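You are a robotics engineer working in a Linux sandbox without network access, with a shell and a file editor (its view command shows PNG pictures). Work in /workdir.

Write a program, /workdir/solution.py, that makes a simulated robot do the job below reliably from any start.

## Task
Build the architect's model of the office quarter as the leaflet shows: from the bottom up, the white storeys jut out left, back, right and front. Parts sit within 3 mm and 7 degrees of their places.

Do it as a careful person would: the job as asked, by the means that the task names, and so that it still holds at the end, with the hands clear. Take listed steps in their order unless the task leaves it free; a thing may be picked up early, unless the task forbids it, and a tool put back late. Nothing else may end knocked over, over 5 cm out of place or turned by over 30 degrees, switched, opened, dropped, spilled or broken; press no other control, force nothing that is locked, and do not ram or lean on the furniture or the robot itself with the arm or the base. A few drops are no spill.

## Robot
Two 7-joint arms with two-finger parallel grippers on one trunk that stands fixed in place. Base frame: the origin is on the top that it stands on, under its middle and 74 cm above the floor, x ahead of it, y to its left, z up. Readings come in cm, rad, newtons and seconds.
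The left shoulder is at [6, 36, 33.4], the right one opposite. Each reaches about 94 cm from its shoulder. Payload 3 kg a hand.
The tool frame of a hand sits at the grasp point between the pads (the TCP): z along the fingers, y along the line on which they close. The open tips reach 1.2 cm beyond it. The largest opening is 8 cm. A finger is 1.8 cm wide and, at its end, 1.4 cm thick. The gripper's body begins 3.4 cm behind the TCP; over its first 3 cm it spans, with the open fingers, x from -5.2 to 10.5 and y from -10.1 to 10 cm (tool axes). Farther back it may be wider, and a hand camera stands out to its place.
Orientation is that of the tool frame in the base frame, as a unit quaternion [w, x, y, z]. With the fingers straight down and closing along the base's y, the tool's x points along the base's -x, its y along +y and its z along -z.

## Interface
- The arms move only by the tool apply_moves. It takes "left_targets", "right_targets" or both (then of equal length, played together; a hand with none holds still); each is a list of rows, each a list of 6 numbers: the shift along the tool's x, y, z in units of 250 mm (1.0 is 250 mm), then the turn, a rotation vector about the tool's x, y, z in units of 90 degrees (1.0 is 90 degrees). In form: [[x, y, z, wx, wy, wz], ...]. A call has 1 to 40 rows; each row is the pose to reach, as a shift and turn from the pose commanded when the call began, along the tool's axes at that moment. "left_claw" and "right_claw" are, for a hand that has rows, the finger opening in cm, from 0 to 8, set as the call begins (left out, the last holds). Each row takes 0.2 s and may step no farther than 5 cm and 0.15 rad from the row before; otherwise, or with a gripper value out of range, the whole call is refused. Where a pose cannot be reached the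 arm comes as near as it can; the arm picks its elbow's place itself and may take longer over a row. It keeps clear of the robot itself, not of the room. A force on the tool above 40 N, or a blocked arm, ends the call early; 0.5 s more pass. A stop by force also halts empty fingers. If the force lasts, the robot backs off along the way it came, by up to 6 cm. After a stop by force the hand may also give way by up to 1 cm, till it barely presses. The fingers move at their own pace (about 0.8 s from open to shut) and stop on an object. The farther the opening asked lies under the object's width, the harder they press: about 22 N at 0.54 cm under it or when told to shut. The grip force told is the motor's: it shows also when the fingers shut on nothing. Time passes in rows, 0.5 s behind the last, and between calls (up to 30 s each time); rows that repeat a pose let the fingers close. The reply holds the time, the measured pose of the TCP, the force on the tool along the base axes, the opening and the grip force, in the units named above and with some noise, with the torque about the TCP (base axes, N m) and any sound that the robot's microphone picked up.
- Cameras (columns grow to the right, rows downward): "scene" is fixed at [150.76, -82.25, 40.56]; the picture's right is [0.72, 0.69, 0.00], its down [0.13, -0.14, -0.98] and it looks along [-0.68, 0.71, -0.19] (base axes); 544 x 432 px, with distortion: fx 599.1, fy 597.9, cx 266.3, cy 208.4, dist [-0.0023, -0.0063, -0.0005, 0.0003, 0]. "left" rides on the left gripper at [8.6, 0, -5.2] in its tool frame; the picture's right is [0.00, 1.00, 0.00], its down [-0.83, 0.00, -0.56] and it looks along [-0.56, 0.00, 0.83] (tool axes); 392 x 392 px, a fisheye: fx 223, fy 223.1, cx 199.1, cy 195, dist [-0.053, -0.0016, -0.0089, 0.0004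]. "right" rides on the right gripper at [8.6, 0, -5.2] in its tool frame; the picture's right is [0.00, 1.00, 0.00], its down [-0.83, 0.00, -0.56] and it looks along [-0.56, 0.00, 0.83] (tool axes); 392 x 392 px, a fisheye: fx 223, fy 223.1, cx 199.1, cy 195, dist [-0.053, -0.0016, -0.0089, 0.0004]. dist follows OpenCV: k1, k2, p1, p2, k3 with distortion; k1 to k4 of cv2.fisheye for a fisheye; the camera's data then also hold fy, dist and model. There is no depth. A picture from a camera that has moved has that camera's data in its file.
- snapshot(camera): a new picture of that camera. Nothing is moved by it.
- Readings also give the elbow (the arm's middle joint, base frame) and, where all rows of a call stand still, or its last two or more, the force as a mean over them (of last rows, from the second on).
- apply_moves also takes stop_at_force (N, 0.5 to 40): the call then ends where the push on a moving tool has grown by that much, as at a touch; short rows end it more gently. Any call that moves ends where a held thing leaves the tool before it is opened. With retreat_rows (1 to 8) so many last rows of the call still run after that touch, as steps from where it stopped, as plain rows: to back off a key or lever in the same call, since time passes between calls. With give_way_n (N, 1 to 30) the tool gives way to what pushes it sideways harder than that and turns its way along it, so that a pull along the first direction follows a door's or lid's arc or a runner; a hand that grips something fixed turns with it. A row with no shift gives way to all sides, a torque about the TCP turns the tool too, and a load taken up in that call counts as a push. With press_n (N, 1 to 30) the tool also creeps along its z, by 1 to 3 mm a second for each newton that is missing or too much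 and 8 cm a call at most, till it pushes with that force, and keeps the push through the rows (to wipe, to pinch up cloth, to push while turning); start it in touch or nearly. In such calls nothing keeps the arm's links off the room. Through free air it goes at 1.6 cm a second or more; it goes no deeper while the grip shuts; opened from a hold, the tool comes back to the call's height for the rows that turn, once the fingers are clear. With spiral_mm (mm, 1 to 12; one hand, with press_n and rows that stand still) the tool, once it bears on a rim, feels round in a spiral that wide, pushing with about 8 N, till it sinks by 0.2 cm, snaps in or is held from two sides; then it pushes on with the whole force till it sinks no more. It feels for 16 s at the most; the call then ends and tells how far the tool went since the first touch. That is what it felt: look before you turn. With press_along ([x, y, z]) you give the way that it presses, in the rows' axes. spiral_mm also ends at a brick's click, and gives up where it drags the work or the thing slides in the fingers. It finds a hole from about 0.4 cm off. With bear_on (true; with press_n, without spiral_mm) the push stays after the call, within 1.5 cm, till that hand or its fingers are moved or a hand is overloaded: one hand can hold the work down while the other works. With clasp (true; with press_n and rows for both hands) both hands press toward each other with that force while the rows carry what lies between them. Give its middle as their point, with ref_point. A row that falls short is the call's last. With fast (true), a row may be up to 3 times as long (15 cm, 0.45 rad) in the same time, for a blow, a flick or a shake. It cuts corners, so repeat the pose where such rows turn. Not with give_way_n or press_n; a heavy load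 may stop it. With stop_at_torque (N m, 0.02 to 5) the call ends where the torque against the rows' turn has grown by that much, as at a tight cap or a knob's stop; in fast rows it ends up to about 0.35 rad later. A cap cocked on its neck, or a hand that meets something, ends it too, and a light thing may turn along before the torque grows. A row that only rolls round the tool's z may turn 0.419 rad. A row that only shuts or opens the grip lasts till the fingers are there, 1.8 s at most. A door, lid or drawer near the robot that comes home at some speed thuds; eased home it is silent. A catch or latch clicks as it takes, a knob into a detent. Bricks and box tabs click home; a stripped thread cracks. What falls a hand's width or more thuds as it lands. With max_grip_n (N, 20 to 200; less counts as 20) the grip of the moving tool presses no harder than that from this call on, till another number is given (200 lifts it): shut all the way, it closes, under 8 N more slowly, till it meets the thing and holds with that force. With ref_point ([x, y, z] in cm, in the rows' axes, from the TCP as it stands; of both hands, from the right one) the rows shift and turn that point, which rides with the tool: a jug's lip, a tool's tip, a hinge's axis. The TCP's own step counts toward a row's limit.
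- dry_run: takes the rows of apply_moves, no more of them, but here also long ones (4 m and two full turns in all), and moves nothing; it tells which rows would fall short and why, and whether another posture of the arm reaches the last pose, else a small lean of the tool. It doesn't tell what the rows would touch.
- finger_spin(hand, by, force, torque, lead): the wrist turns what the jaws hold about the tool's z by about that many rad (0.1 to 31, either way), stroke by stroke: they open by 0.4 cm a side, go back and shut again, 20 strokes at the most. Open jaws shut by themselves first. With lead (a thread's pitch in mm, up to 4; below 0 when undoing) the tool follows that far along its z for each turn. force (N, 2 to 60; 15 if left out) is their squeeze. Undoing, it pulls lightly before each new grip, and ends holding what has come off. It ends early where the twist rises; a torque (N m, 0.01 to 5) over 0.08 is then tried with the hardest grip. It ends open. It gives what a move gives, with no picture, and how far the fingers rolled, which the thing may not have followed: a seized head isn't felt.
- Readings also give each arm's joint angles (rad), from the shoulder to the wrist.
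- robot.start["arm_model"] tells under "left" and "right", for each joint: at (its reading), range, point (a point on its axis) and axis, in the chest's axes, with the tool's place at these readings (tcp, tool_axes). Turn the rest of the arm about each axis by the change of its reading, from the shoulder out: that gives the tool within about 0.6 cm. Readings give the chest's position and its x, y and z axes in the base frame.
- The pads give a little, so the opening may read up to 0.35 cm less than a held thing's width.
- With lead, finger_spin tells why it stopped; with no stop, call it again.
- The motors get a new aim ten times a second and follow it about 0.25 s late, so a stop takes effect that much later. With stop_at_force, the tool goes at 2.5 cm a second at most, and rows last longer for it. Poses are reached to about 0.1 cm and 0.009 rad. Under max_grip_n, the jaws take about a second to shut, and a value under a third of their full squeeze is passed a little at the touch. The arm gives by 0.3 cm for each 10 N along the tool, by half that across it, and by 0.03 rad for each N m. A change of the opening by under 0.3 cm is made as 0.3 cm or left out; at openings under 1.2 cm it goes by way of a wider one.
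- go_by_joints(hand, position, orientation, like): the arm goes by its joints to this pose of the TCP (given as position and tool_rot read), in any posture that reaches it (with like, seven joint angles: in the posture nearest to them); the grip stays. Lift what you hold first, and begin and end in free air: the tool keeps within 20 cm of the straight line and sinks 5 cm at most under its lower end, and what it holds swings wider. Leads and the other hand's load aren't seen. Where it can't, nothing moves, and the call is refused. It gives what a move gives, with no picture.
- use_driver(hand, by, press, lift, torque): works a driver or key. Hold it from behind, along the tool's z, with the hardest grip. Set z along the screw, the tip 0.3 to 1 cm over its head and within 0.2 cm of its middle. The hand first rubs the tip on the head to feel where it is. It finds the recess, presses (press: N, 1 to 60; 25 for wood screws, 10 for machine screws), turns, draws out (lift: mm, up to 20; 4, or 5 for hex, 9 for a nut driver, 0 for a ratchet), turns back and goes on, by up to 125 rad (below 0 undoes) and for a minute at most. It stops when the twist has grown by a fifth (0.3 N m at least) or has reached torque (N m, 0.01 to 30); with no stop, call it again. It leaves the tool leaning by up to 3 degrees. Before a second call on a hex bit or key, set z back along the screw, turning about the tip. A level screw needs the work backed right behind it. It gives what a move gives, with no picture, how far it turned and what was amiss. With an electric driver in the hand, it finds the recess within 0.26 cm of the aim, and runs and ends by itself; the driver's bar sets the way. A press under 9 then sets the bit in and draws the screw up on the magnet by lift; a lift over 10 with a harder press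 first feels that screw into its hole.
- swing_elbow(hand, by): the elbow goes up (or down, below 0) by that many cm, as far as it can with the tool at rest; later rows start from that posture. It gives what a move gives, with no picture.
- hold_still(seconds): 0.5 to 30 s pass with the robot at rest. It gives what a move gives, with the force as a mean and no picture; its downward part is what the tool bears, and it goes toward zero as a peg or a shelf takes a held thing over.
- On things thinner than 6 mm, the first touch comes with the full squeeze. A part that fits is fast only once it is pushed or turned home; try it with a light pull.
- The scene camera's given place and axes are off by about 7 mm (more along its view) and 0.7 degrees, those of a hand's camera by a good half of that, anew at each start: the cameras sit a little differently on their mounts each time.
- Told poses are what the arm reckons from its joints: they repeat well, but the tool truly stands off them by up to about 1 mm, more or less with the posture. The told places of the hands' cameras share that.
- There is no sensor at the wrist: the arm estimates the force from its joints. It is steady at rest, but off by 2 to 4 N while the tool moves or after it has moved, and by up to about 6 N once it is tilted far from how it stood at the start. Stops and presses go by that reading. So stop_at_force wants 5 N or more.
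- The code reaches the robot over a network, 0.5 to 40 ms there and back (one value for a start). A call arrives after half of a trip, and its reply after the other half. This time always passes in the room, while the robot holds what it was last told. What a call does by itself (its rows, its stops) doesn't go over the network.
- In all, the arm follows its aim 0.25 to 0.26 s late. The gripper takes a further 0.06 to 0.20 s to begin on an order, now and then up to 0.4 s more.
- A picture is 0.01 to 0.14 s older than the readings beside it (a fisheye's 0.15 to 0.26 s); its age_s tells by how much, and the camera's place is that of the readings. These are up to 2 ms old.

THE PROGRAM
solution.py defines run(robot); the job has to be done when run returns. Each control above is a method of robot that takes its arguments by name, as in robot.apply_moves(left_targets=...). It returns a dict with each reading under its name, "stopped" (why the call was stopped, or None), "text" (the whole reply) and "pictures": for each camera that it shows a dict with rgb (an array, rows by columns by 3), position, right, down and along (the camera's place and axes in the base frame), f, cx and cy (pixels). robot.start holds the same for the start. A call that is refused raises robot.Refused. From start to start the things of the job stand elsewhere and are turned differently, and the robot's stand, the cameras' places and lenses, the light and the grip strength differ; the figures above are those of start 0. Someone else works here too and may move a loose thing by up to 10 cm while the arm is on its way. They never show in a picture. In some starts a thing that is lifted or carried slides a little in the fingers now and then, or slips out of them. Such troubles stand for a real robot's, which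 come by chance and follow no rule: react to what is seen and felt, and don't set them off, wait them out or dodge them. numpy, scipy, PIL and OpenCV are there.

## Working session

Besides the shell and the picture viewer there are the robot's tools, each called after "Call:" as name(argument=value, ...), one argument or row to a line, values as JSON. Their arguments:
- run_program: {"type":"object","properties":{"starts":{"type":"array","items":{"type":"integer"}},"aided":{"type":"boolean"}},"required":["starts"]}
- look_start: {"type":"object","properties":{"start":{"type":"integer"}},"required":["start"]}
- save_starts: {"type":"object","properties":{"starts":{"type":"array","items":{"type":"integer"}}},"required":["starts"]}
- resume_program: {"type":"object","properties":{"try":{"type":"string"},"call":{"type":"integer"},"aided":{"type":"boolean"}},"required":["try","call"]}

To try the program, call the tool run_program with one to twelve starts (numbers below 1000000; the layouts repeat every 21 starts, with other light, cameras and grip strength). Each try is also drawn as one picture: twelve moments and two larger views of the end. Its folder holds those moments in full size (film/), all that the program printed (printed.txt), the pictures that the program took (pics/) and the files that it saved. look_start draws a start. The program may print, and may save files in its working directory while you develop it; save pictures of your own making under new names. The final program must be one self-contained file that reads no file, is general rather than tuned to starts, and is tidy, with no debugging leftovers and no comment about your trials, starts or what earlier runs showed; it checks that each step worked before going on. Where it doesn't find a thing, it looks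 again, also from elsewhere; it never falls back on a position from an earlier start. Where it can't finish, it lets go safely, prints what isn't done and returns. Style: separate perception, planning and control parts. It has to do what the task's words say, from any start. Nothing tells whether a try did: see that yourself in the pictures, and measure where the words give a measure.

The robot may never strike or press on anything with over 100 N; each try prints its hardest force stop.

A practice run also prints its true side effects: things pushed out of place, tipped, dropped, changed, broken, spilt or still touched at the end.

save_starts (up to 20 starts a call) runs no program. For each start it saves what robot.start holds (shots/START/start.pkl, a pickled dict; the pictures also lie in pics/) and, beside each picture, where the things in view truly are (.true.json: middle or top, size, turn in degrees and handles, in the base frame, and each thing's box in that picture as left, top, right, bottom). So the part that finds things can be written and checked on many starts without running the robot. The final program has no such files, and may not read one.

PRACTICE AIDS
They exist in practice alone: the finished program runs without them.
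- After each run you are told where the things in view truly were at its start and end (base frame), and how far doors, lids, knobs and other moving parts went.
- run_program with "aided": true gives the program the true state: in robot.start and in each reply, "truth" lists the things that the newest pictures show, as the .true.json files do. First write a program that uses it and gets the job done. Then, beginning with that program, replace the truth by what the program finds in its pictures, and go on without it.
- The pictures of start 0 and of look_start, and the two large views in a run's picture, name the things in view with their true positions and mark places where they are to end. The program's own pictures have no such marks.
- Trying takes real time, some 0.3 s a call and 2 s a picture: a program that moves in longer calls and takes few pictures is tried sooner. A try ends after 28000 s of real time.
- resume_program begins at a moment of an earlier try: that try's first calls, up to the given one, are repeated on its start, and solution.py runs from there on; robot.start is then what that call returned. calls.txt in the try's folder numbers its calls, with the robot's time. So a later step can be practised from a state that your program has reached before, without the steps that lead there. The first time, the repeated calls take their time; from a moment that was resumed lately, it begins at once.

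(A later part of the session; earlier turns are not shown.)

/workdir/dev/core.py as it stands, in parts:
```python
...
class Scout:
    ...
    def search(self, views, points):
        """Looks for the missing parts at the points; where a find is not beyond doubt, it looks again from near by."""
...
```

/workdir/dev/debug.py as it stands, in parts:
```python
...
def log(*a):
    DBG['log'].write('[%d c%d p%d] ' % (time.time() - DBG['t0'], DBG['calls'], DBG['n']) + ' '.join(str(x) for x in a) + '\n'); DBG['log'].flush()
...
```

```bash
cd /workdir && cat src/5*; grep -n "c1[34][0-9] " runs/011_start3/log.txt | cut -c1-200 | head -50
```

```text
# ======================================================================================
# Control
# ======================================================================================

TOUCH_FORCE, PRESS_FORCE = 8.0, 20.0
SQUEEZE = 1.0


class Trouble(Exception):
    """Something did not go as planned. The spot, if there is one, is where to look again."""

    def __init__(self, text, spot=None):
        super().__init__(text)
        self.spot = spot


class Moved(Trouble):
    """A thing is not where it was."""


class Missed(Trouble):
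    """A hand did not get hold of a part."""


class NoWay(Trouble):
    """A hand has no clear way to its goal."""


class Driver:
    """Moves the arms and keeps their readings."""

    def __init__(self, robot):
        self.robot = robot
        start = robot.start
        chest = pose(start["chest position"], np.array(start["chest axes"]).T)
        self.arms = [Arm(side, start["arm_model"][side], chest) for side in ("left", "right")]
        self.read(start)
        for arm in self.arms:
            arm.commanded = arm.tool

    def read(self, reply):
        for arm in self.arms:
            rotation = Rotation.from_quat(np.roll(reply[f"{arm.side}_tool_rot"], -1)).as_matrix()
            arm.tool, arm.joints = pose(reply[f"{arm.side}_position"], rotation), np.array(reply[f"{arm.side}_joint angles"])
            arm.opening, arm.squeeze = reply[f"{arm.side}_opening"], reply[f"{arm.side}_grasp_force"]

    def picture(self, arm):
        return View(self.robot.snapshot(camera=arm.side)["pictures"][arm.side], arm.camera, arm.tool, arm.opening)

    @staticmethod
    def grips(arm, width):
        return arm.squeeze > 5 and max(width - 0.6, 0.08) < arm.opening < width + 0.4

    def check_loads(self):
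        for arm in self.arms:
            if arm.load and not self.grips(arm, arm.load.grasp.width):
                name, spot, arm.load = arm.load.thing.shape.name, arm.load_frame[:3, 3], None
                raise Trouble(f"the {name} slipped out of the fingers", spot)

    def command(self, name, **arguments):
        """Makes a call and takes in its readings. Returns why it was stopped, or None."""
        try:
            reply = getattr(self.robot, name)(**arguments)
        except self.robot.Refused as refusal:
            raise Trouble(f"a move was refused: {refusal}") from refusal
        self.read(reply)
        return reply["stopped"]

    def play(self, arm, tools, opening=None, **options):
        """Runs through tool poses, in as few calls as may be. Returns why it was stopped, or None.

        Rows count from the pose last commanded, which is reckoned from both the rows and the readings.
        """
        if opening is not None:
            options[f"{arm.side}_claw"] = float(np.clip(opening, 0, 8))
        while tools:
            steps = inverse(arm.commanded) @ np.array(tools[:40])
            spins = Rotation.from_matrix(steps[:, :3, :3]).as_rotvec()
            count = np.argmax(np.r_[np.linalg.norm(spins, axis=1) > 2.6, True])
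            rows = np.c_[steps[:, :3, 3] / 25, spins / (np.pi / 2)][:count].round(7)
            stopped = self.command("apply_moves", **{f"{arm.side}_targets": rows.tolist()}, **options)
            short = twist_between(arm.tool, tools[count - 1])
            if np.linalg.norm(short[:3]) > 0.8 or np.linalg.norm(short[3:]) > 0.05:
                stopped = stopped or "the arm fell short"
            arm.commanded = arm.tool if stopped else twisted(arm.tool, 0.65 * short, arm.tool[:3, 3])
            self.check_loads()
            if stopped:
                return stopped
            tools = tools[count:]
        return None

    def travel(self, arm, tools, opening=None):
        """Follows tool poses through free air and comes to rest."""
        stopped = self.play(arm, tools + (tools[-1:] or [arm.tool]) * 2, opening)
        if stopped:
            raise Trouble(f"the {arm.side} arm did not get through: {stopped}", arm.tool[:3, 3])

    @staticmethod
    def line(start, goal, stride):
        twist = twist_between(start, goal)
        count = int(np.ceil(max(np.linalg.norm(twist[:3]) / stride, np.linalg.norm(twist[3:]) / 0.05, 1)))
        return [twisted(start, twist * (row + 1) / count, start[:3, 3]) for row in range(count)]

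    def glide(self, arm, goal, stride=1.0):
        """Goes straight and slowly to a tool pose, where nothing is expected in the way."""
        self.travel(arm, self.line(arm.commanded, goal, stride))

    def feel(self, arm, goal, stride, force=TOUCH_FORCE):
        """Goes straight towards a tool pose. Tells whether a touch ended that."""
        return bool(self.play(arm, self.line(arm.commanded, goal, stride) + [goal] * 2, stop_at_force=force))

    def feel_round(self, arm, force):
        """Presses straight down and feels round in a spiral for a hole."""
        self.play(arm, [arm.commanded] * 2, press_n=force, spiral_mm=4, press_along=(-EZ @ arm.tool[:3, :3]).tolist())

    def raise_elbow(self, arm):
        """Takes up the posture with the elbow on top, at the same tool pose."""
        orientation = np.roll(Rotation.from_matrix(arm.tool[:3, :3]).as_quat(), 1)
        with contextlib.suppress(Trouble):
            self.command("go_by_joints", hand=arm.side, position=arm.tool[:3, 3].tolist(), orientation=orientation.tolist(),
                         like=arm.postures(arm.tool[None])[0][0].tolist())
        arm.commanded = arm.tool
        self.check_loads()

    def set_opening(self, arm, opening):
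        self.play(arm, [arm.commanded] * 2, opening)

    def close_on(self, arm, width):
        """Closes the fingers on a thing of a width. Tells whether they hold it."""
        self.set_opening(arm, width - SQUEEZE)
        if not self.grips(arm, width):
            self.command("hold_still", seconds=1.0)
        return self.grips(arm, width)

    def release(self, arm, opening):
        arm.load = None
        self.set_opening(arm, opening)
        if arm.opening < opening - 0.3:
            self.command("hold_still", seconds=1.0)


100:[920 c131 p46]    stopped: stopped in row 13 (left hand): the force on the tool changed ..  as was asked; the commanded pose now lies on the row's line, as far along as the tool got
101:[920 c131 p46]   feel True left to go [ 0.    0.02 -0.3 ] F [-0.4  1.8  1.4] load [43.38 19.39  6.76] lean 0.4 yaw 90.4
102:[920 c131 p46]   lower -0.00 
103:[930 c134 p47]   plinth True 0.66 seen 280 [49.36 12.7   0.93] lean 0.0 yaw 90.3
104:[930 c134 p47]   track solar roof score 0.58 (was 0.61) seen 105 moved [ 0.05 -0.05 -0.02 -0.31  0.1   0.13] truth d [-0.   -0.01 -0.04] tilt 0/0.5 dyaw 0.5
105:[930 c134 p47]   confirm solar roof True [0.11 0.51]
106:[930 c134 p47] ==== step 3 round hall
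107:[931 c134 p47] PLAN round hall cost 1.2 seats True 0.4s
110:[938 c136 p48]   track dome score 0.50 (was 0.60) seen 28 moved [-0.1  -0.03  0.01 -0.    0.04  0.41] truth d [-0.09 -0.16  0.02] tilt 0/0.0 dyaw 0.0
111:[938 c136 p48]   track tree score 0.48 (was 0.52) seen 42 moved [ 0.   -0.03  0.01 -1.01  0.29 -0.7 ] truth far
112:[938 c136 p48]   track round hall score 0.55 (was 0.67) seen 50 moved [-0.01 -0.04  0.01 -0.04 -0.2  -0.11] truth d [-0.08 -0.07 -0.02] tilt 0/0.2 dyaw 0.0
113:[938 c136 p48]   track spire score 0.58 (was 0.53) seen 56 moved [ 0.03 -0.09  0.    0.77 -0.02 -0.05] truth d [ 0.01 -0.13  0.01] tilt 0/0.8 dyaw -0.0
114:[947 c138 p48]   feel False left to go [-0.02  0.    0.02] F [-0.4  0.1  2.3] 
115:[957 c139 p48]   closed True 4.98 28.8
116:[982 c142 p49]   held round hall score 0.41 moved(tool) [ 0.04  0.02 -0.04] [-0.21 -0.28 -0.01] truth d [-0.05 -0.05  0.06] tilt 1/0.2 dyaw 0.0
117:[982 c142 p49]   plinth True 0.57 seen 189 [49.35 12.66  0.97] lean 0.0 yaw 90.3
118:[996 c144 p49]    stopped: stopped in row 9 (left hand): the force on the tool changed  ..  as was asked; the commanded pose now lies on the row's line, as far along as the tool got
119:[996 c144 p49]   feel True left to go [ 0.01  0.01 -0.83] F [-0.9  1.7  1.4] load [54.8  20.48  3.3 ] lean 0.3 yaw -14.8
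120:[996 c144 p49]   lower 0.70 
121:[1002 c146 p50]   held round hall score 0.34 moved(tool) [ 0.15 -0.    0.01] [-0.06  3.94 -0.02] truth d [-0.2   0.    0.23] tilt 1/4.1 dyaw 0.0
122:[1003 c146 p50]   plinth True 0.55 seen 177 [49.34 12.68  0.97] lean 0.0 yaw 90.3
123:[1004 c146 p50] TROUBLE the round hall cannot be seated as it is held None
124:[1004 c146 p50] PLAN none 0.0s
125:[1016 c147 p50]    stopped: stopped in row 3 (left hand): the force on the tool changed  ..  as was asked; the commanded pose now lies on the row's line, as far along as the tool got
126:[1016 c147 p50]   feel True left to go [ 0.03 -0.05 -3.46] F [0.  0.7 0. ] load [54.57 20.58  3.46] lean 4.1 yaw -14.8
```

```bash
cd /workdir && sed -n 289,350p src/4*; for i in 4 6 8 0 9; do echo "== $i"; grep -B9 -m1 "cannot be seated as" runs/011_start$i/log.txt | cut -c1-170; done
```

```text
        return self.variant_costs[grasp].copy()

    def approach(self, grasp, variant):
        key = grasp, variant
        if key not in self.approaches:
            tool = self.frames[variant] @ grasp.hold
            cost, opening = approach(self.obstacles, tool, grasp.width, self.least)
            if opening and any(self.obstacles.gap(grasp.hand, raised(tool, height)) < self.least for height in (1, 2.5, 4, 6)):
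                cost = np.inf
            if cost < np.inf and self.focus is not None:
                eye = transform(raised(tool, 2.0), CAMERA_MOUNT[:3, 3])
                cost += 3.0 * any(solid.hides(eye, self.focus[None])[0] for solid in self.obstacles.solids)
            self.approaches[key] = cost, opening
        return self.approaches[key]

    def stance(self, arm, grasp):
        """The arm's cheapest stance with a grasp; its cost is without end if there is none."""
        key = arm, grasp
        if key not in self.stances:
            best, costs = Stance(np.inf, arm, None, grasp, None), self.open_costs(grasp)
            variants = np.flatnonzero(np.isfinite(costs))
            if len(variants):
                tools = self.frames[variants] @ grasp.hold
                strains = arm.strain(np.r_[tools, [backed(tool, STAND_OFF) for tool in tools]], self.obstacles)
                costs[variants] += strains.reshape(2, -1).max(0)
            for variant in np.argsort(costs):
                if costs[variant] >= best.cost:
                    break
                cost, opening = self.approach(grasp, variant)
                if costs[variant] + cost < best.cost:
                    best = Stance(costs[variant] + cost, arm, self.frames[variant], grasp, opening)
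            self.stances[key] = best
        return self.stances[key]


class Way:
    """Finds paths for a moving body among obstacles. One that escapes may begin too near, if it gets no nearer."""

    def __init__(self, body, obstacles, escapes):
        self.body, self.obstacles, self.escapes = body, obstacles, escapes

    def straight(self, start, end, least, long_way=False):
        """Tool poses that keep the least gap, in shorter rows where it is narrow; else None."""
        tools, narrowest = leg(start, end, long_way), CRUISE_GAP
        widest = self.obstacles.gap(self.body, start) if self.escapes else np.inf
        for tool in tools:
            gap = self.obstacles.gap(self.body, tool)
            if gap < min(least, widest - 0.1):
                return None
            narrowest, widest = min(narrowest, gap), max(widest, gap)
        return tools if narrowest >= CRUISE_GAP else leg(start, end, long_way, ROW_SHIFT / 3)

    def near(self, start, end, resting):
        """A straight path that comes no closer to things than the body is at a resting pose."""
        return self.straight(start, end, min(self.obstacles.gap(self.body, resting) - 0.15, LEAST_GAP))

    def over(self, start, goal):
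        """Paths that go up, across and down, the lowest first."""
        twist, least = twist_between(start, goal), CRUISE_GAP
        nearby = np.linalg.norm(twist[:2]) < 3 and np.linalg.norm(twist[3:]) < 0.2
        if nearby:
            least = np.clip(0.8 * min(self.obstacles.gap(self.body, end) for end in (start, goal)), LEAST_GAP, CRUISE_GAP)
== 4
[1511 c209 p74]   feel False left to go [-0.01 -0.04  0.01] F [-1.1  0.  -0.1] 
[1519 c210 p74]   closed True 4.9 32.3
[1545 c213 p75]   held round hall score 0.36 moved(tool) [ 0.05  0.02 -0.03] [-0.49  0.4   0.02] truth d [0.02 0.04 0.04] tilt 1/0.7 dyaw 0.0
[1545 c213 p75]   plinth True 0.44 seen 217 [47.47 16.18  0.92] lean 0.0 yaw 88.4
[1560 c215 p75]    stopped: stopped in row 10 (left hand): the force on the tool changed ..  as was asked; the commanded pose now lies on the row's line, as far along as 
[1560 c215 p75]   feel True left to go [ 0.02  0.01 -0.89] F [-1.5  0.5 -3.1] load [53.17 23.82  3.31] lean 0.2 yaw -16.5
[1560 c215 p75]   lower 0.70 
[1566 c217 p76]   held round hall score 0.32 moved(tool) [0.11 0.   0.01] [-0.07  1.73 -0.02] truth d [0.   0.15 0.22] tilt 0/1.7 dyaw -0.0
[1567 c217 p76]   plinth True 0.40 seen 201 [47.48 16.19  0.94] lean 0.0 yaw 88.4
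[1568 c217 p76] TROUBLE the round hall cannot be seated as it is held None
== 6
[1366 c189 p62]   feel False left to go [ 0.02  0.03 -0.01] F [1.6 0.6 0.2] 
[1372 c190 p62]   closed True 4.99 26.5
[1394 c193 p63]   held round hall score 0.31 moved(tool) [ 0.03  0.01 -0.  ] [-0.11  0.81  0.06] truth d [0.05 0.03 0.  ] tilt 1/0.9 dyaw 0.0
[1394 c193 p63]   plinth True 0.48 seen 216 [49.09 12.82  0.86] lean 0.0 yaw 89.8
[1411 c195 p63]    stopped: stopped in row 11 (left hand): the force on the tool changed ..  as was asked; the commanded pose now lies on the row's line, as far along as 
[1411 c195 p63]   feel True left to go [-0.03 -0.   -0.89] F [ 0.1 -0.3 -1.2] load [54.65 20.6   3.24] lean 0.1 yaw -15.1
[1411 c195 p63]   lower 0.70 
[1417 c197 p64]   held round hall score 0.34 moved(tool) [0.08 0.   0.01] [ 0.1   1.78 -0.01] truth d [-0.02 -0.01  0.16] tilt 0/1.8 dyaw 0.0
[1417 c197 p64]   plinth True 0.45 seen 197 [49.1  12.79  0.87] lean 0.0 yaw 89.8
[1418 c197 p64] TROUBLE the round hall cannot be seated as it is held None
== 8
[1188 c171 p60]   feel False left to go [-0.04  0.02 -0.07] F [0.1 0.1 0. ] 
[1195 c172 p60]   closed True 4.96 28.9
[1219 c175 p61]   held round hall score 0.42 moved(tool) [ 0.    0.03 -0.04] [-0.1  -0.26  0.01] truth d [ 0.02 -0.02  0.15] tilt 0/0.4 dyaw -0.0
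[1219 c175 p61]   plinth True 0.49 seen 213 [44.08 18.53  1.  ] lean 0.0 yaw 90.7
[1235 c177 p61]    stopped: stopped in row 11 (left hand): the force on the tool changed ..  as was asked; the commanded pose now lies on the row's line, as far along as 
[1235 c177 p61]   feel True left to go [-0.06 -0.01 -0.83] F [0.5 0.  1.7] load [49.55 26.4   3.33] lean 0.2 yaw -14.1
[1235 c177 p61]   lower 0.70 
[1242 c179 p62]   held round hall score 0.32 moved(tool) [ 0.18 -0.02  0.01] [ 0.03  3.52 -0.08] truth d [-0.22  0.06  0.25] tilt 1/3.5 dyaw 0.0
[1242 c179 p62]   plinth True 0.48 seen 193 [44.08 18.52  0.98] lean 0.0 yaw 90.7
[1243 c179 p62] TROUBLE the round hall cannot be seated as it is held None
== 0
[1728 c271 p85]    stopped: stopped in row 4 (left hand): the force on the tool changed  ..  as was asked; the commanded pose now lies on the row's line, as far along as 
[1728 c271 p85]   feel True left to go [-0.02 -0.06 -1.78] F [ 0.1 -4.2  0.7] load [52.39  2.84  3.1 ] lean 0.1 yaw -135.0
[1819 c272 p85]    stopped: stopped in row 2 (left hand): it sank and bears again, or is .. ank and bears again, or is held from two sides; the commanded pose is now the 
[1819 c272 p85]   lower 0.02 spiral
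[1821 c273 p86]   plinth True 0.60 seen 208 [48.97 12.76  0.9 ] lean 0.0 yaw 89.9
[1821 c273 p86]   held tree score 0.42 moved(tool) [0.13 0.   0.2 ] [ 0.09 -7.28  0.12] truth far
[1821 c273 p86]   stands_home False [0.91 7.45]
[1828 c275 p87]   held tree score 0.42 moved(tool) [-0.    0.01  0.  ] [ 0.18 -0.15  0.34] truth far
[1828 c275 p87]   plinth True 0.56 seen 215 [49.   12.77  0.89] lean 0.0 yaw 89.9
[1830 c275 p87] TROUBLE the tree 3 cannot be seated as it is held None
== 9
[2288 c403 p137]   feel False left to go [ 0.01 -0.01 -0.01] F [-1.5 -0.1 -0.1] 
[2295 c404 p137]   closed True 5.6 23.9
[2324 c407 p138]   held lobby block score 0.53 moved(tool) [-0.04  0.02 -0.05] [-0.02  0.37  0.04] truth d [0.   0.04 0.1 ] tilt 0/0.6 dyaw -0.4
[2324 c407 p138]   plinth True 0.55 seen 135 [49.04  8.21  0.97] lean 0.0 yaw 86.9
[2344 c409 p138]    stopped: stopped in row 11 (right hand): the force on the tool change ..  as was asked; the commanded pose now lies on the row's line, as far along as
[2344 c409 p138]   feel True left to go [ 0.01 -0.02 -0.78] F [-0.4 -0.3  0.1] load [45.21  2.44  3.26] lean 0.2 yaw -3.4
[2344 c409 p138]   lower 0.70 
[2351 c411 p139]   held lobby block score 0.28 moved(tool) [ 0.16 -0.01  0.  ] [-0.09 -1.76 -0.15] truth d [-0.08 -0.14  0.28] tilt 0/1.9 dyaw -0.2
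[2351 c411 p139]   plinth True 0.54 seen 124 [49.02  8.2   0.98] lean 0.0 yaw 86.9
[2359 c411 p139] TROUBLE the lobby block cannot be seated as it is held None
```

```bash
cd /workdir && cat src/2* | sed -n 95,388p
```

```text
            out = np.array([np.cos(angle), np.sin(angle), 0])
            yield np.asarray(centre) + radius * out, out, np.cross(EZ, out)

    def add_rim(self, radius, height, top, side):
        """The sharp edge between a round body's top and its side."""
        for point, out, tangent in self.ring((0, 0, height), radius):
            self.add_edge([point], tangent, [EZ, out], [-0.6 * radius * out, -0.6 * EZ], [top, side], 0.7)

    def add_disc(self, centre, radius, paint, ground, normal=EZ):
        for point, out, tangent in self.ring(centre, radius):
            self.add_edge([point], tangent, [normal, normal], [-2 * radius * out, out], [paint, ground])

    def add_panel(self, centre, half_a, half_b, paint, ground, ends=True):
        """A painted rectangle that faces along half_a x half_b."""
        centre, half_a, half_b = (np.array(v, float) for v in (centre, half_a, half_b))
        normal = unit(np.cross(half_a, half_b))
        for run, out in [(half_a, half_b), (half_a, -half_b), (half_b, half_a), (half_b, -half_a)][:4 if ends else 2]:
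            points = self.along(centre + out - run, centre + out + run, min(0.25, np.linalg.norm(run) / 2))
            self.add_edge(points, unit(run), [normal, normal], [-2 * out, unit(out)], [paint, ground])

    def add_windows(self, middle, half, height, rows, paint, wall):
        """Rows of windows round the four sides of a box, up to a height."""
        pitch = (height - 0.16) / rows
        for row, out in itertools.product(range(rows), (EX, EY, -EX, -EY)):
            centre = middle + out * (*half, 0) + EZ * (0.08 + (row + 0.475) * pitch)
            self.add_panel(centre, np.cross(EZ, out) * (half[0] - 0.19, half[1] - 0.19, 0), EZ * 0.285 * pitch, paint, wall)

    def add_stud(self, centre, half, paint, weight=0.5):
        """A chamfered stud; half is its radius, or its half length and half width."""
        layers = [(0, 0), (0, STUD_HEIGHT - 0.18), (0.18, STUD_HEIGHT)]
        if np.isscalar(half):
            corners = Solid.lathe([(half - inset, z) for inset, z in layers]).corners
        else:
            corners = np.array([(sx * (half[0] - inset), sy * (half[1] - inset), z)
                                for inset, z in layers for sx in (-1, 1) for sy in (-1, 1)])
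        self.solids.append(Solid(corners + centre))
        self.outlines.append((corners + centre, PAINT_INDEX[paint], weight))

    def add_socket(self, half, paint):
        if np.isscalar(half):
            self.add_disc((0, 0, 0), half, paint, paint, -EZ)
        else:
            self.add_panel((0, 0, 0), EY * half[1], EX * half[0], paint, paint)

    def buried(self, points, depth):
        return np.any([solid.distance(points) < -depth for solid in self.solids], axis=0)

    def finish(self, main_paint=None):
        """Packs the samples into arrays, without those at the joints between solids."""
        columns = [np.array(column) for column in zip(*self.edge_rows)] or \
            [np.zeros((0,) + size, kind) for size, kind in
             [((3,), float), ((3,), float), ((2, 3), float), ((2, 3), float), ((2,), int), ((), float)]]
        points, _, normals, across = columns[:4]
        joint = np.zeros(len(points), bool)
        for face in range(2):
            joint |= self.buried(points + 0.05 * normals[:, face] + 0.05 * unit(across[:, face]), 0.01)
        self.edge_points, self.edge_tangents, self.edge_normals, self.edge_across, self.edge_paints, \
            self.edge_weights = (column[~joint] for column in columns)
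        points, normals, paints = (np.array(column) for column in zip(*self.spot_rows))
        free = ~self.buried(points + 0.05 * normals, 0.0)
        self.spot_points, self.spot_normals, self.spot_paints = points[free], normals[free], paints[free]
        self.corners = np.vstack([solid.corners for solid in self.solids])
        self.centre = (self.corners.min(0) + self.corners.max(0)) / 2
        self.radius = np.linalg.norm(self.corners - self.centre, axis=1).max()
        self.anchor = self.solids[0].centre
        self.main_paint = PAINT_INDEX.get(main_paint, np.bincount(self.spot_paints).argmax())
        self.skin = np.vstack([self.corners, self.edge_points[::2], *self.skin_rows])
        return self

    @cached_property
    def body(self):
        return Body(self.solids, self.skin)

    @cached_property
    def symmetries(self):
        """The turns about its own z that leave the shape as it is."""
        return np.array([pose(rotation=rotation) for rotation in yaws(360 / (self.symmetry or 24))])


STUD_HEIGHT = 0.7
STUD, LONG_STUD = (0.75, 0.75), (2.5, 0.75)
BOARD_TOP, RACK_TOP, PLINTH_TOP = 0.9, 2.4, 1.8
TOWER_SITE, WING_SITE, HALL_SITE, BRIDGE_SITE = (-6.0, 3.5), (6.8, 6.0), (7.8, -5.5), (0.0, -5.0)
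TREE_SITES = [(7.0, 0.4), (-10.0, -7.4), (-10.0, -3.4), (-5.8, -7.4)]
PEG_RADIUS, HOLE_RADIUS = 0.27, 0.3
PEG_TIP = [(0.14, 0), (0.23, 0.14), (PEG_RADIUS, 0.35)]
TREE_DEPTH, BRIDGE_DEPTH, SPIRE_DEPTH = 1.1, 1.1, 0.9
LEAFLET_LEAN, LEAFLET_FOOT = turn(EX, -30), 0.68


def make_block(name, size, paint, symmetry, stud=STUD, socket=STUD, windows=None, jut=0.0):
    """A block with its socket at the origin; it juts out along x by so much more than the other way.

    Its windows are given as the height that they fill, the number of rows and their paint.
    """
    shape = Shape(name, symmetry)
    half = np.array(size[:2]) / 2
    low, high = (jut / 2 - half[0], -half[1], 0), (jut / 2 + half[0], half[1], size[2])
    shape.add_box(low, high, paint, glazed=windows[0] if windows else 0)
    if windows:
        shape.add_windows((jut / 2, 0, 0), half, *windows, paint)
    shape.add_socket(np.add(socket, 0.07), paint)
    if stud:
        shape.add_stud((0, 0, size[2]), stud, paint)
    for axis, closing in enumerate(np.eye(3)):
        offsets = [[0] if other in (axis, 2) else [step for step in (0, -1.2, 1.2, -2.4, 2.4) if abs(step) < half[other] - 0.4]
                   for other in range(3)]
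        shape.grips += [Grip(shape.solids[0].centre + offset, closing, size[axis], 0.4 * np.linalg.norm(offset) + (axis == 2), (0, 0.4, 0.8))
                        for offset in itertools.product(*offsets) if size[axis] < 7]
    return shape


def make_storey():
    return make_block("storey", (7.6, 5, 2.4), "white", 1, windows=(2.4, 2, "glass"), jut=2.6).finish()


def make_lobby():
    return make_block("lobby block", (5.6, 5.6, 2.2), "slate", 4, windows=(2.2, 1, "lit")).finish()


def make_garden():
    return make_block("roof garden", (5, 5, 1.6), "green", 4).finish()


def make_top():
    shape = make_block("tower top", (3.4, 3.4, 2.4), "yellow", 4, stud=None, windows=(1.2, 1, "glass"))
    shape.add_disc((0, 0, 2.4), HOLE_RADIUS, "hole", "yellow")
    return shape.finish()


def make_wing():
    return make_block("wing floor", (9, 4.4, 2), "orange", 2, LONG_STUD, LONG_STUD, (2, 2, "pane")).finish()


def make_roof():
    shape = make_block("solar roof", (9, 4.4, 1.5), "navy", 2, None, LONG_STUD)
    shape.spot_rows = [(point, normal, paint) for point, normal, paint in shape.spot_rows if normal[2] < 1]
    shape.add_panel((0, 0, 1.5), EX * 4.0, EY * 0.17, "wire", "cell", ends=False)
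    shape.add_spots([(1.04 * (cell - 3.5), y, 1.5) for cell in range(8) for y in (-0.9, 0.9)], EZ, "cell")
    shape.add_spots([(1.04 * line, 0, 1.5) for line in range(-3, 4)], EZ, "wire")
    return shape.finish("navy")


def make_hall():
    shape = Shape("round hall", 0)
    shape.add_round([(2.5, 0), (2.5, 2.2)], "cream")
    shape.add_rim(2.5, 2.2, "cream", "cream")
    shape.add_stud((0, 0, 2.2), 0.75, "cream")
    shape.add_socket(0.82, "cream")
    shape.grips = [Grip((0, 0, 1.1), None, 5.0, 0, (0, 0.4, 0.8))]
    return shape.finish()


def make_dome():
    shape = Shape("dome", 0)
    shape.add_round([(2.5, 0), (2.5, 0.9), (2.45, 1.35), (2.28, 1.85), (1.94, 2.32), (1.44, 2.68), (0.78, 2.92),
                     (0.05, 3.0)], "teal")
    shape.add_socket(0.82, "teal")
    shape.grips = [Grip((0, 0, 0.75), None, 5.0, 0, (0, 0.4, 0.6))]
    return shape.finish()


def make_bridge():
    shape = Shape("footbridge", 2, 0.3)
    shape.add_box((-3.6, -1, 2.0), (3.6, 1, 2.8), "red")
    for side in (-1, 1):
        shape.add_box((side * 2.6 - 0.6, -1, 0.15), (side * 2.6 + 0.6, 1, 2.0), "red")
        shape.solids.append(Solid.box((side * 2.6 - 0.45, -0.85, 0), (side * 2.6 + 0.45, 0.85, 0.15)))
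        shape.add_box((-3.6, side * 0.9 - 0.1, 2.8), (3.6, side * 0.9 + 0.1, 3.3), "red")
        shape.grips += [Grip((side * 1.3, 0, 2.5), EY, 2.0, 0.6, (0, 0.4)), Grip((side * 2.6, 0, 2.3), EY, 2.0, 1.2, (0, 0.4)),
                        Grip((side * 2.6, 0, 1.65), EZ, 3.3, 2.0, (0.2, 0.7)), Grip((side * 0.7, 0, 2.65), EZ, 1.3, 2.0, (0.2, 0.7))]
    shape.grips += [Grip((0, 0, 2.5), EY, 2.0, 0, (0, 0.4)), Grip((0, 0, 2.5), EX, 7.2, 2.0, (0, 0.4, 0.7))]
    return shape.finish()


def make_tree():
    shape = Shape("tree", 0, 0.25)
    shape.add_round([(0.5, 2.2), (1.0, 2.55), (1.15, 3.2), (1.15, 3.7), (1.02, 4.3), (0.65, 4.8), (0.05, 5.0)], "leaf")
    shape.add_round(PEG_TIP + [(PEG_RADIUS, 2.2)], "bark")
    shape.grips = [Grip((0, 0, 3.45), None, 2.3, 0, (0, 0.4)), Grip((0, 0, 0.95), None, 0.54, 1.0, (0, 0.45)),
                   Grip((0, 0, 0.5), None, 0.54, 2.0, (0, 0.45)), Grip((0, 0, 3.45), None, 2.3, 2.0, (0.7,), False),
                   Grip((0, 0, 3.45), turn(EX, 30) @ EY, 2.4, 2.0, (0.2, 0.6), False),
                   Grip((0, 0, 0.95), None, 0.54, 3.0, (0.7,), False), Grip((0, 0, 0.1), None, 0.54, 3.0, (0.45, 0.7), False),
                   Grip((0, 0, 2.5), EZ, 5.0, 5.0, (0, 0.6), False)]
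    return shape.finish()


def make_spire():
    shape = Shape("spire", 0, 0.25)
    shape.add_round([(0.7, 0.9), (0.7, 2.3)], "mirror")
    shape.add_round(PEG_TIP + [(PEG_RADIUS, 0.9)], "mirror")
    shape.add_round([(PEG_RADIUS, 2.3), (0.16, 5.6)], "mirror")
    shape.add_rim(0.7, 2.3, "steel", "mirror")
    shape.add_spots([point for point, _, _ in shape.ring((0, 0, 2.3), 0.48)], EZ, "steel")
    shape.grips = [Grip((0, 0, 1.8), None, 1.4, 0, (0, 0.45)), Grip((0, 0, 2.1), None, 1.4, 0.7, (0, 0.45)),
                   Grip((0, 0, 3.4), None, 0.47, 1.5, (0, 0.45)), Grip((0, 0, -0.2), None, 0.54, 2.0, (0, 0.45)),
                   Grip((0, 0, 1.6), None, 1.4, 1.5, (0.45, 0.7), False), Grip((0, 0, 3.4), None, 0.47, 3.0, (0.7,), False),
                   Grip((0, 0, 4.6), None, 0.4, 3.0, (0, 0.45, 0.7), False), Grip((0, 0, 2.8), EZ, 5.6, 6.0, (0, 0.6), False)]
    return shape.finish("steel")


def make_plinth():
    shape = Shape("plinth", 1, 0.7)
    shape.solids.append(Solid.box((-12, -9.5, 0), (12, 9.5, PLINTH_TOP)))

    def paint(x, y, half_x, half_y, name, ground="grey", ends=True):
        shape.add_panel((x, y, PLINTH_TOP), EY * half_y, -EX * half_x, name, ground, ends)
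        spots = [(x + a * half_x, y + b * half_y, PLINTH_TOP) for a in (-0.7, 0.7) for b in (-0.7, -0.2, 0.2, 0.7)]
        shape.add_spots(spots, EZ, name)

    shape.add_panel((0, 0, PLINTH_TOP), EX * 11.85, EY * 9.35, "grey", "walnut")
    paint(0, 0, 1.2, 9.35, "river", ends=False)
    paint(*TOWER_SITE, 3.0, 3.0, "plot")
    paint(*WING_SITE, 4.6, 2.3, "clay")
    paint(6.75, 0.4, 4.75, 1.8, "lawn")
    paint(-7.75, -5.4, 3.75, 3.6, "lawn")
    for side in (-1, 1):
        shape.add_panel((2.6 * side, BRIDGE_SITE[1], PLINTH_TOP), EX * 0.65, EY * 1.05, "hole", "grey")
    shape.add_disc((*HALL_SITE, PLINTH_TOP), 2.6, "sand", "grey")
    for site in TREE_SITES:
        shape.add_disc((*site, PLINTH_TOP), HOLE_RADIUS, "hole", "lawn")
    shape.add_spots([(x, y, PLINTH_TOP) for x, y in [(-10.5, 8), (-6, 8), (-2, 8), (-10.5, 3), (-2, 3), (-10.5, -0.5),
                                                     (-2.5, -1), (-2.5, -8), (3, -8), (3.5, -2.5), (11, -8.5)]], EZ, "grey")
    for site, half in [(TOWER_SITE, STUD), (WING_SITE, LONG_STUD), (HALL_SITE, 0.75)]:
        shape.add_stud((*site, PLINTH_TOP), half, "plot", 0.2)
    return shape.finish()


def make_board():
    """The board that the kit lies on, with the rack for the trees and the spire. A slot stands for its holes."""
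    shape = Shape("board", 1, 1.2)
    shape.add_box((-36.55, -15.95, 0), (36.75, 15.95, BOARD_TOP), "board")
    shape.spacing = 0.6
    shape.add_box((-12.05, -13.2, BOARD_TOP), (12.95, -10.8, RACK_TOP), "rack")
    shape.finish()
    shape.solids[1:] = [Solid.box((-12.05, y - half, 0), (12.95, y + half, top)) for y, half, top in
                        [(-12.8, 0.4, RACK_TOP), (-12, 0.4, RACK_TOP - TREE_DEPTH), (-11.2, 0.4, RACK_TOP)]]
    return shape


def make_leaflet():
    """The leaflet on its stand, with its origin in the middle of its lower edge and z up its page."""
    shape = Shape("leaflet", 1, 1.2)
    shape.add_box((-21, 0, 0), (21, 0.4, 29.7), "paper", spots=False)
    shape.add_spots([(x, 0, z) for x in np.linspace(-20, 20, 9) for z in (0.6, 1.2)], -EY, "paper")
    shape.add_spots([(x, 0, z) for x in (-20.3, 20.3) for z in np.linspace(3, 24, 8)], -EY, "paper")
    shape.add_panel((12.08, 0, 4.45), EX * 4.38, EZ * 3.45, "plan", "paper")
    for x, z, paint in [(14, 6.6, "navy"), (15.3, 6.6, "navy"), (14.9, 2.4, "teal"), (8.5, 2.4, "green"), (9.8, 2.8, "green")]:
        shape.add_spots([(x, 0, z)] * 2, -EY, paint)
    shape.finish()
    shape.anchor = np.zeros(3)
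    page = shape.corners @ LEAFLET_LEAN.T
    shape.solids = [Solid(np.r_[page, page * (1, 1, 0) - EZ * LEAFLET_FOOT] @ LEAFLET_LEAN)]
    return shape


BOARD, LEAFLET = make_board(), make_leaflet()
PLINTH, WING, ROOF, HALL, DOME = make_plinth(), make_wing(), make_roof(), make_hall(), make_dome()
BRIDGE, TREE, LOBBY, STOREY = make_bridge(), make_tree(), make_lobby(), make_storey()
GARDEN, TOP, SPIRE = make_garden(), make_top(), make_spire()

# A step of the leaflet: the part's place in the plinth's frame (x to the right, y to the back),
# the index of the step whose part carries it, and how far it sinks over a stud or into a hole.
Step = namedtuple("Step", "name shape place carrier depth")


def leaflet_steps():
    steps = []

    def stack(site, layers):
        height, carrier = PLINTH_TOP, None
        for name, shape, yaw in layers:
            depth = {TREE: TREE_DEPTH, BRIDGE: BRIDGE_DEPTH, SPIRE: SPIRE_DEPTH}.get(shape)
            steps.append(Step(name, shape, pose((*site, height - (depth or 0)), turn(EZ, yaw)), carrier, depth or STUD_HEIGHT))
            height, carrier = height + shape.solids[0].corners[:, 2].max(), len(steps) - 1

    stack(WING_SITE, [("lower wing floor", WING, 0), ("upper wing floor", WING, 0), ("solar roof", ROOF, 0)])
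    stack(HALL_SITE, [("round hall", HALL, 0), ("dome", DOME, 0)])
    stack(BRIDGE_SITE, [("footbridge", BRIDGE, 0)])
    for number, site in enumerate(TREE_SITES, 1):
        stack(site, [(f"tree {number}", TREE, 0)])
    stack(TOWER_SITE, [("lobby block", LOBBY, 0), ("storey jutting left", STOREY, 180), ("storey jutting back", STOREY, 90),
                       ("storey jutting right", STOREY, 0), ("storey jutting front", STOREY, -90),
                       ("roof garden", GARDEN, 0), ("tower top", TOP, 0), ("spire", SPIRE, 0)])
    return steps


STEPS = leaflet_steps()

# The parts by kind, from the plainest to tell apart to the hardest.
KIT = {shape: sum(step.shape is shape for step in STEPS)
       for shape in (WING, ROOF, DOME, BRIDGE, TOP, GARDEN, TREE, LOBBY, HALL, STOREY, SPIRE)}
```

```bash
cd /workdir && cat dev/lr.py; cat src/*debug* dev/debug.py 2>/dev/null | head -150; ls dev
```

```text
from data import *
SH={s.name:s for s in KIT}
class R: pass
def arms_of(s=0):
    r=R(); r.start=pickle.load(open(f'/workdir/shots/{s}/start.pkl','rb')); return Driver(r).arms
class Run:
    def __init__(s,d,cal=-1):
        s.d=d if d[0]=='/' else '/workdir/runs/'+d; s.P=[pickle.load(open(f,'rb')) for f in sorted(glob.glob(s.d+'/v*.pkl'))]
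        s.cams={'left':Camera(),'right':Camera()}
        for p in s.P:
            s.cams[p['side']].correction=p['correction']; s.cams[p['side']].white=p['white']
            for k,(c,w) in p.get('cams',{}).items(): s.cams[k].correction,s.cams[k].white=c,w
    def view(s,n):
        p=s.P[n]; v=View(p['pic'],s.cams[p['side']],p['tool'],p['opening']); v.pic=p['pic']; v.truth=p['truth']; v.n=n; return v
    def world(s,n):
        w=s.P[n]['world']; W=World()
        W.board,W.leaflet,W.plinth=Thing(BOARD,w['board']),Thing(LEAFLET,w['leaflet']),Thing(PLINTH,w['plinth'])
        W.loose=[Thing(SH[a],f,sc) for a,f,sc in w['loose']]; W.seated={i:Thing(STEPS[i].shape,f) for i,f in w['seated'].items()}
        return W
    def planner(s,n):
        W=s.world(n); arms=arms_of()
        for a in arms:
            q=s.P[n]['arms'][a.side]; a.tool,a.joints,a.opening=q['tool'],q['joints'],q['opening']; a.camera=s.cams[a.side]
            if q['load']: a.load=Load(Thing(SH[q['load'][0]],a.tool@inverse(q['load'][1])),Grasp(SH[q['load'][0]],*q['load'][1:]))
        return W,arms,Planner(W,arms)
    def show(s,ns,k=2,box=None,cols=3,wn=None):
        ims=[]
        for n in ns:
            W=s.world(wn if wn is not None else min(n+1,len(s.P)-1)); it=[(t.shape,t.frame) for t in W.loose+list(W.seated.values())+[W.plinth]]
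            for q in s.P[n]['arms'].values():
                if q['load']: it.append((SH[q['load'][0]],q['tool']@inverse(q['load'][1])))
            im=overlay(s.view(n),it,k,box); cv2.putText(im,str(n),(3,14),0,.5,(255,255,255)); ims.append(im)
        vis.sheet(ims,cols)


# ---------------- DEBUG ----------------
import pickle, time, traceback, sys
np.set_printoptions(precision=2, suppress=True, linewidth=200)
DBG = dict(n=0, calls=0, truth=None, t0=time.time(), log=None, builder=None)
def log(*a):
    DBG['log'].write('[%d c%d p%d] ' % (time.time() - DBG['t0'], DBG['calls'], DBG['n']) + ' '.join(str(x) for x in a) + '\n'); DBG['log'].flush()
def fs(f):
    return '%s lean %.1f yaw %.1f' % (f[:3, 3], degrees_between(f[:3, 2], EZ), heading(f[:3, 0]))
def vs_truth(shape, frame):
    T = [t for t in DBG['truth'] or [] if shape.name in t['name']]
    if not T: return ''
    c = transform(frame, shape.centre); t = min(T, key=lambda t: np.linalg.norm(c - t['centre']))
    d = c - t['centre']
    if np.linalg.norm(d) > 3: return 'truth far'
    per = 360 / (shape.symmetry or 1e9)
    return 'truth d %s tilt %s/%.1f dyaw %.1f' % (d, t['tilt'], degrees_between(frame[:3, 2], EZ), (heading(frame[:3, 0]) - t['yaw'] + per / 2) % per - per / 2)
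class Spy:
    def __init__(s, r): s.r = r; s.start = r.start; s.Refused = r.Refused
    def __getattr__(s, k):
        def f(**kw):
            DBG['calls'] += 1
            if DBG['calls'] > 800 or time.time() - DBG['t0'] > 6300: raise RuntimeError('debug limit')
            rep = getattr(s.r, k)(**kw)
            if k == 'snapshot':
                DBG['truth'] = rep.get('truth'); DBG['pic'] = rep['pictures'][kw['camera']]
            else:
                DBG['reply'] = rep
                if rep.get('stopped'): log('   stopped:', rep['stopped'][:60], '..', rep['stopped'][-90:])
            return rep
        return f
def wrap(cls, name, after=None, before=None):
    old = getattr(cls, name) if cls else globals()[name]
    def new(*a, **k):
        if before: before(*a, **k)
        t = time.process_time(); r = old(*a, **k)
        if after: after(r, time.process_time() - t, *a, **k)
        return r
    if cls: setattr(cls, name, new)
    else: globals()[name] = new
def world_state(w):
    return dict(board=w.board and w.board.frame, leaflet=w.leaflet and w.leaflet.frame, plinth=w.plinth and w.plinth.frame,
                loose=[(t.shape.name, t.frame, t.score) for t in w.loose], seated={i: t.frame for i, t in w.seated.items()})
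def _pic(v, dt, drv, arm):
    b = DBG['builder']; v.number = DBG['n']
    pickle.dump(dict(pic=DBG['pic'], truth=DBG['truth'], side=arm.side, tool=arm.tool, opening=arm.opening, joints=arm.joints, correction=arm.camera.correction, white=arm.camera.white, cams={a.side: (a.camera.correction, a.camera.white) for a in b.arms},
                     world=world_state(b.world), caller=[f.name for f in traceback.extract_stack()[-12:-2] if f.name != 'new'], call=DBG['calls'],
                     arms={a.side: dict(tool=a.tool, joints=a.joints, opening=a.opening, load=a.load and (a.load.thing.shape.name, a.load.grasp.hold, a.load.grasp.width)) for a in b.arms}),
                open('v%03d.pkl' % DBG['n'], 'wb'))
    DBG['n'] += 1
wrap(Driver, 'picture', _pic)
wrap(None, 'scan', lambda r, dt, shape, *a: log('scan', shape.name, '%.2f' % r.score, fs(r.frame), '%.1fs' % dt))
wrap(World, 'calibrate', lambda r, dt, w, v: log('calibrated', fs(w.plinth.frame), [twist_between(np.eye(4), a.camera.correction) * (1, 1, 1, 57, 57, 57) for a in DBG['builder'].arms]))
wrap(World, 'track_layout', lambda r, dt, w, v: log('layout', fs(w.board.frame), fs(w.leaflet.frame)))
wrap(Search, 'find', lambda r, dt, s, shape, n: log('find', shape.name, '%.1fs' % dt, *['\n      %.2f %s %s' % (x.score, fs(x.frame), vs_truth(shape, x.frame)) for x in r]))
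wrap(Builder, 'look_closer', lambda r, dt, b, shape, f, n: f and n and log('look_closer', *['\n      %.2f %s %s' % (x.score, fs(x.frame), vs_truth(shape, x.frame)) for x in b.world.loose if x.shape is shape]))
def ss(s):
    t = s.frame @ s.grasp.hold
    return '%s c%.1f tcp %s lean %.0f yaw %.0f w%.1f o%s hold %s' % (s.arm.side, s.cost, t[:3, 3], degrees_between(t[:3, 2], -EZ), tool_yaw(t[:3, :3]), s.grasp.width, s.opening, s.grasp.hold[:3, 3])
def _plan(p, dt, *a, **k):
    if p is None: return log('PLAN none %.1fs' % dt)
    log('PLAN %s cost %.1f seats %s %.1fs\n      pick %s\n      drop %s' % (p.thing.shape.name, p.cost, p.seats, dt, ss(p.pick), ss(p.drop)), *['\n      meet ' + ss(s) for s in p.meeting or ()])
wrap(Planner, 'plan_step', _plan, lambda p, i: log('==== step', i, STEPS[i].name))
wrap(Planner, 'plan_set_down', _plan)
wrap(Planner, 'plan_rescue', lambda r, dt, p, t: (r or dt > 1.5) and log('RESCUE', t.shape.name, bool(r), '%.1fs' % dt))
wrap(Planner, 'route', lambda r, dt, p, arm, goal, *a: (r is None or dt > 2) and log('route', arm.side, r and len(r), '%.1fs' % dt, goal[:3, 3]))
def _track(r, dt, w, thing, views, *a):
    log('  track', thing.shape.name, 'score %.2f (was %.2f) seen %.0f' % (r.score, thing.score, r.seen), 'moved', twist_between(thing.frame, r.frame, thing.shape.centre) * (1, 1, 1, 57, 57, 57), vs_truth(thing.shape, r.frame))
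wrap(World, 'track', _track)
def _fit(r, dt, shape, *a, **k):
    if shape is PLINTH: DBG['plinth'] = r
wrap(None, 'fit', _fit)
wrap(World, 'track_plinth', lambda r, dt, w, *a: log('  plinth', r, '%.2f seen %.0f' % (DBG['plinth'].score, DBG['plinth'].seen), fs(w.plinth.frame)))
def _held(r, dt, shape, expected, view, *a):
    t = twist_between(expected, r.frame, shape.centre); R = view.tool[:3, :3]
    log('  held', shape.name, 'score %.2f' % r.score, 'moved(tool)', t[:3] @ R, t[3:] @ R * 57, vs_truth(shape, r.frame))
wrap(None, 'measure_held', _held)
wrap(Builder, 'check_offered', lambda r, dt, b, thing, st, views: log('  offered', twist_between(b.planner.other(st.arm).load_frame, thing.frame, thing.shape.centre) * (1, 1, 1, 57, 57, 57), vs_truth(thing.shape, thing.frame)))
wrap(Driver, 'close_on', lambda r, dt, d, arm, w: log('  closed', r, arm.opening, arm.squeeze))
def _feel(r, dt, d, arm, goal, *a):
    rep = DBG['reply']
    log('  feel', r, 'left to go', goal[:3, 3] - arm.tool[:3, 3], 'F', np.array(rep[arm.side + '_ft_force']), arm.load and ('load ' + fs(arm.load_frame)) or '')
wrap(Driver, 'feel', _feel)
wrap(Builder, 'lower', lambda r, dt, b, arm, i, g, f: log('  lower %.2f' % r, 'spiral' * f))
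wrap(Builder, 'stands_home', lambda r, dt, b, arm, i: log('  stands_home', r, np.array(b.world.misfit(i, arm.load_frame))))
wrap(Driver, 'raise_elbow', lambda r, dt, d, arm: log('  elbow', arm.side, arm.joints))
wrap(Builder, 'inspect', before=lambda b, i: log('INSPECT', STEPS[i].name))
wrap(Builder, 'check_model', before=lambda b: log('==== check_model'))
wrap(Builder, 'confirm', lambda r, dt, b, i, v, m: log('  confirm', STEPS[i].name, r, np.array(b.world.misfit(i, b.world.seated[i].frame))))
wrap(Builder, 'recover', before=lambda b, t: log('TROUBLE', t, t.spot))
wrap(Builder, '__init__', lambda r, dt, b, robot: DBG.update(builder=b))
_run = run
def run(robot):
    DBG['log'] = open('log.txt', 'w'); DBG['t0'] = time.time()
    try:
        _run(Spy(robot))
    except Exception:
        log(traceback.format_exc()); print(traceback.format_exc()[-600:])
    log('end'); print('%.0f s, %d calls, %d pictures' % (time.time() - DBG['t0'], DBG['calls'], DBG['n']))
base.py
build.sh
core.py
data.py
debug.py
edit.py
exp1.py
fake.py
ff.sh
found_008_start0.pkl
found_008_start10.pkl
found_008_start15.pkl
found_008_start16.pkl
found_008_start7.pkl
found_008_start8.pkl
found_009_start0.pkl
found_009_start1.pkl
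found_009_start10.pkl
lr.py
sum.sh
sv.py
t_cal.py
t_drift.py
t_find.py
t_lay.py
t_m.py
t_or.py
t_parts.py
t_pl.py
t_plan.py
t_roof.py
t_s10.py
t_show.py
t_state.py
t_x.py
vis.py
```

```bash
cd /workdir && cat > dev/touch.py <<'E'
import re,sys,glob,collections
res=collections.defaultdict(list)
for d in sorted(glob.glob(sys.argv[1]+'*'),key=lambda s:int(s.split('start')[1])):
    name=None;cur=[]
    for l in open(d+'/log.txt'):
        m=re.search(r'==== step (\d+) (.*)',l)
        if m:
            if cur: res[name].append(d.split('start')[1]+':'+','.join(cur))
            name=m.group(2).strip();cur=[]
        m=re.search(r'feel True \w+ to go \[(.*?)\]',l)
        if m: z=float(m.group(1).split()[2]); last=-z-0.3
        m=re.search(r'  lower (\S+) ?(\w*)',l)
        if m: cur.append(m.group(1)+('s' if m.group(2) else '')+('(%.2f)'%last if float(m.group(1))>0.25 else ''))
    if cur: res[name].append(d.split('start')[1]+':'+','.join(cur))
for k,v in res.items():
    print(k,len(v),[x for x in v if ',' in x or '(' in x or 's' in x])
E
python3 dev/touch.py runs/011_
```

```text
lower wing floor 12 ['2:0.70(0.55),0.05', '3:0.70(0.53),0.14', '6:0.70(0.54),0.06', '7:0.70(0.51),0.70(0.73),0.70(0.71),0.70(0.76),0.70(0.70),0.01']
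upper wing floor 12 ['6:0.70(0.49),0.10']
solar roof 12 []
round hall 12 ['3:0.70(0.53)', '4:0.70(0.59)', '6:0.70(0.59)', '8:0.70(0.53)']
dome 8 []
footbridge 12 []
tree 1 12 ['4:0.82(0.82),-0.02s', '8:1.10(1.07),-0.03s', '10:1.10(1.16),-0.10s']
tree 2 12 ['0:1.10(1.03),0.04s', '2:1.10(1.03),0.13s', '2:1.10(0.98),0.05s', '6:1.10(1.06),0.04s']
tree 3 15 ['0:1.50(1.50),0.02s', '2:1.10(1.16),-0.02s', '3:1.10(1.00),-0.00s', '10:1.10(1.10),0.03s']
tree 4 9 ['6:1.10(1.09),0.04s', '7:1.10(1.09),0.05s']
lobby block 12 ['0:0.70(0.50)', '2:0.70(0.50),0.70(0.87),0.02', '6:0.70(0.53),0.15', '7:0.70(0.54),0.70(0.71),0.70(0.67),0.70(0.84),0.70(0.74),0.70(0.68),0.70(0.58),-0.05', '8:0.70(0.54),0.70(0.77),0.70(0.67),0.70(0.76),0.70(0.77),0.70(0.67),0.70(0.57),0.11', '9:0.70(0.48)', '10:0.70(0.55),0.70(0.65),0.70(0.83),0.70(0.75),0.70(0.70),0.70(0.66),0.08', '11:0.70(0.57),0.13']
storey jutting left 10 ['1:0.70(0.55),0.21', '8:0.70(0.58),0.15']
storey jutting back 10 []
storey jutting right 10 []
storey jutting front 10 []
roof garden 10 []
tower top 10 []
spire 10 []
```

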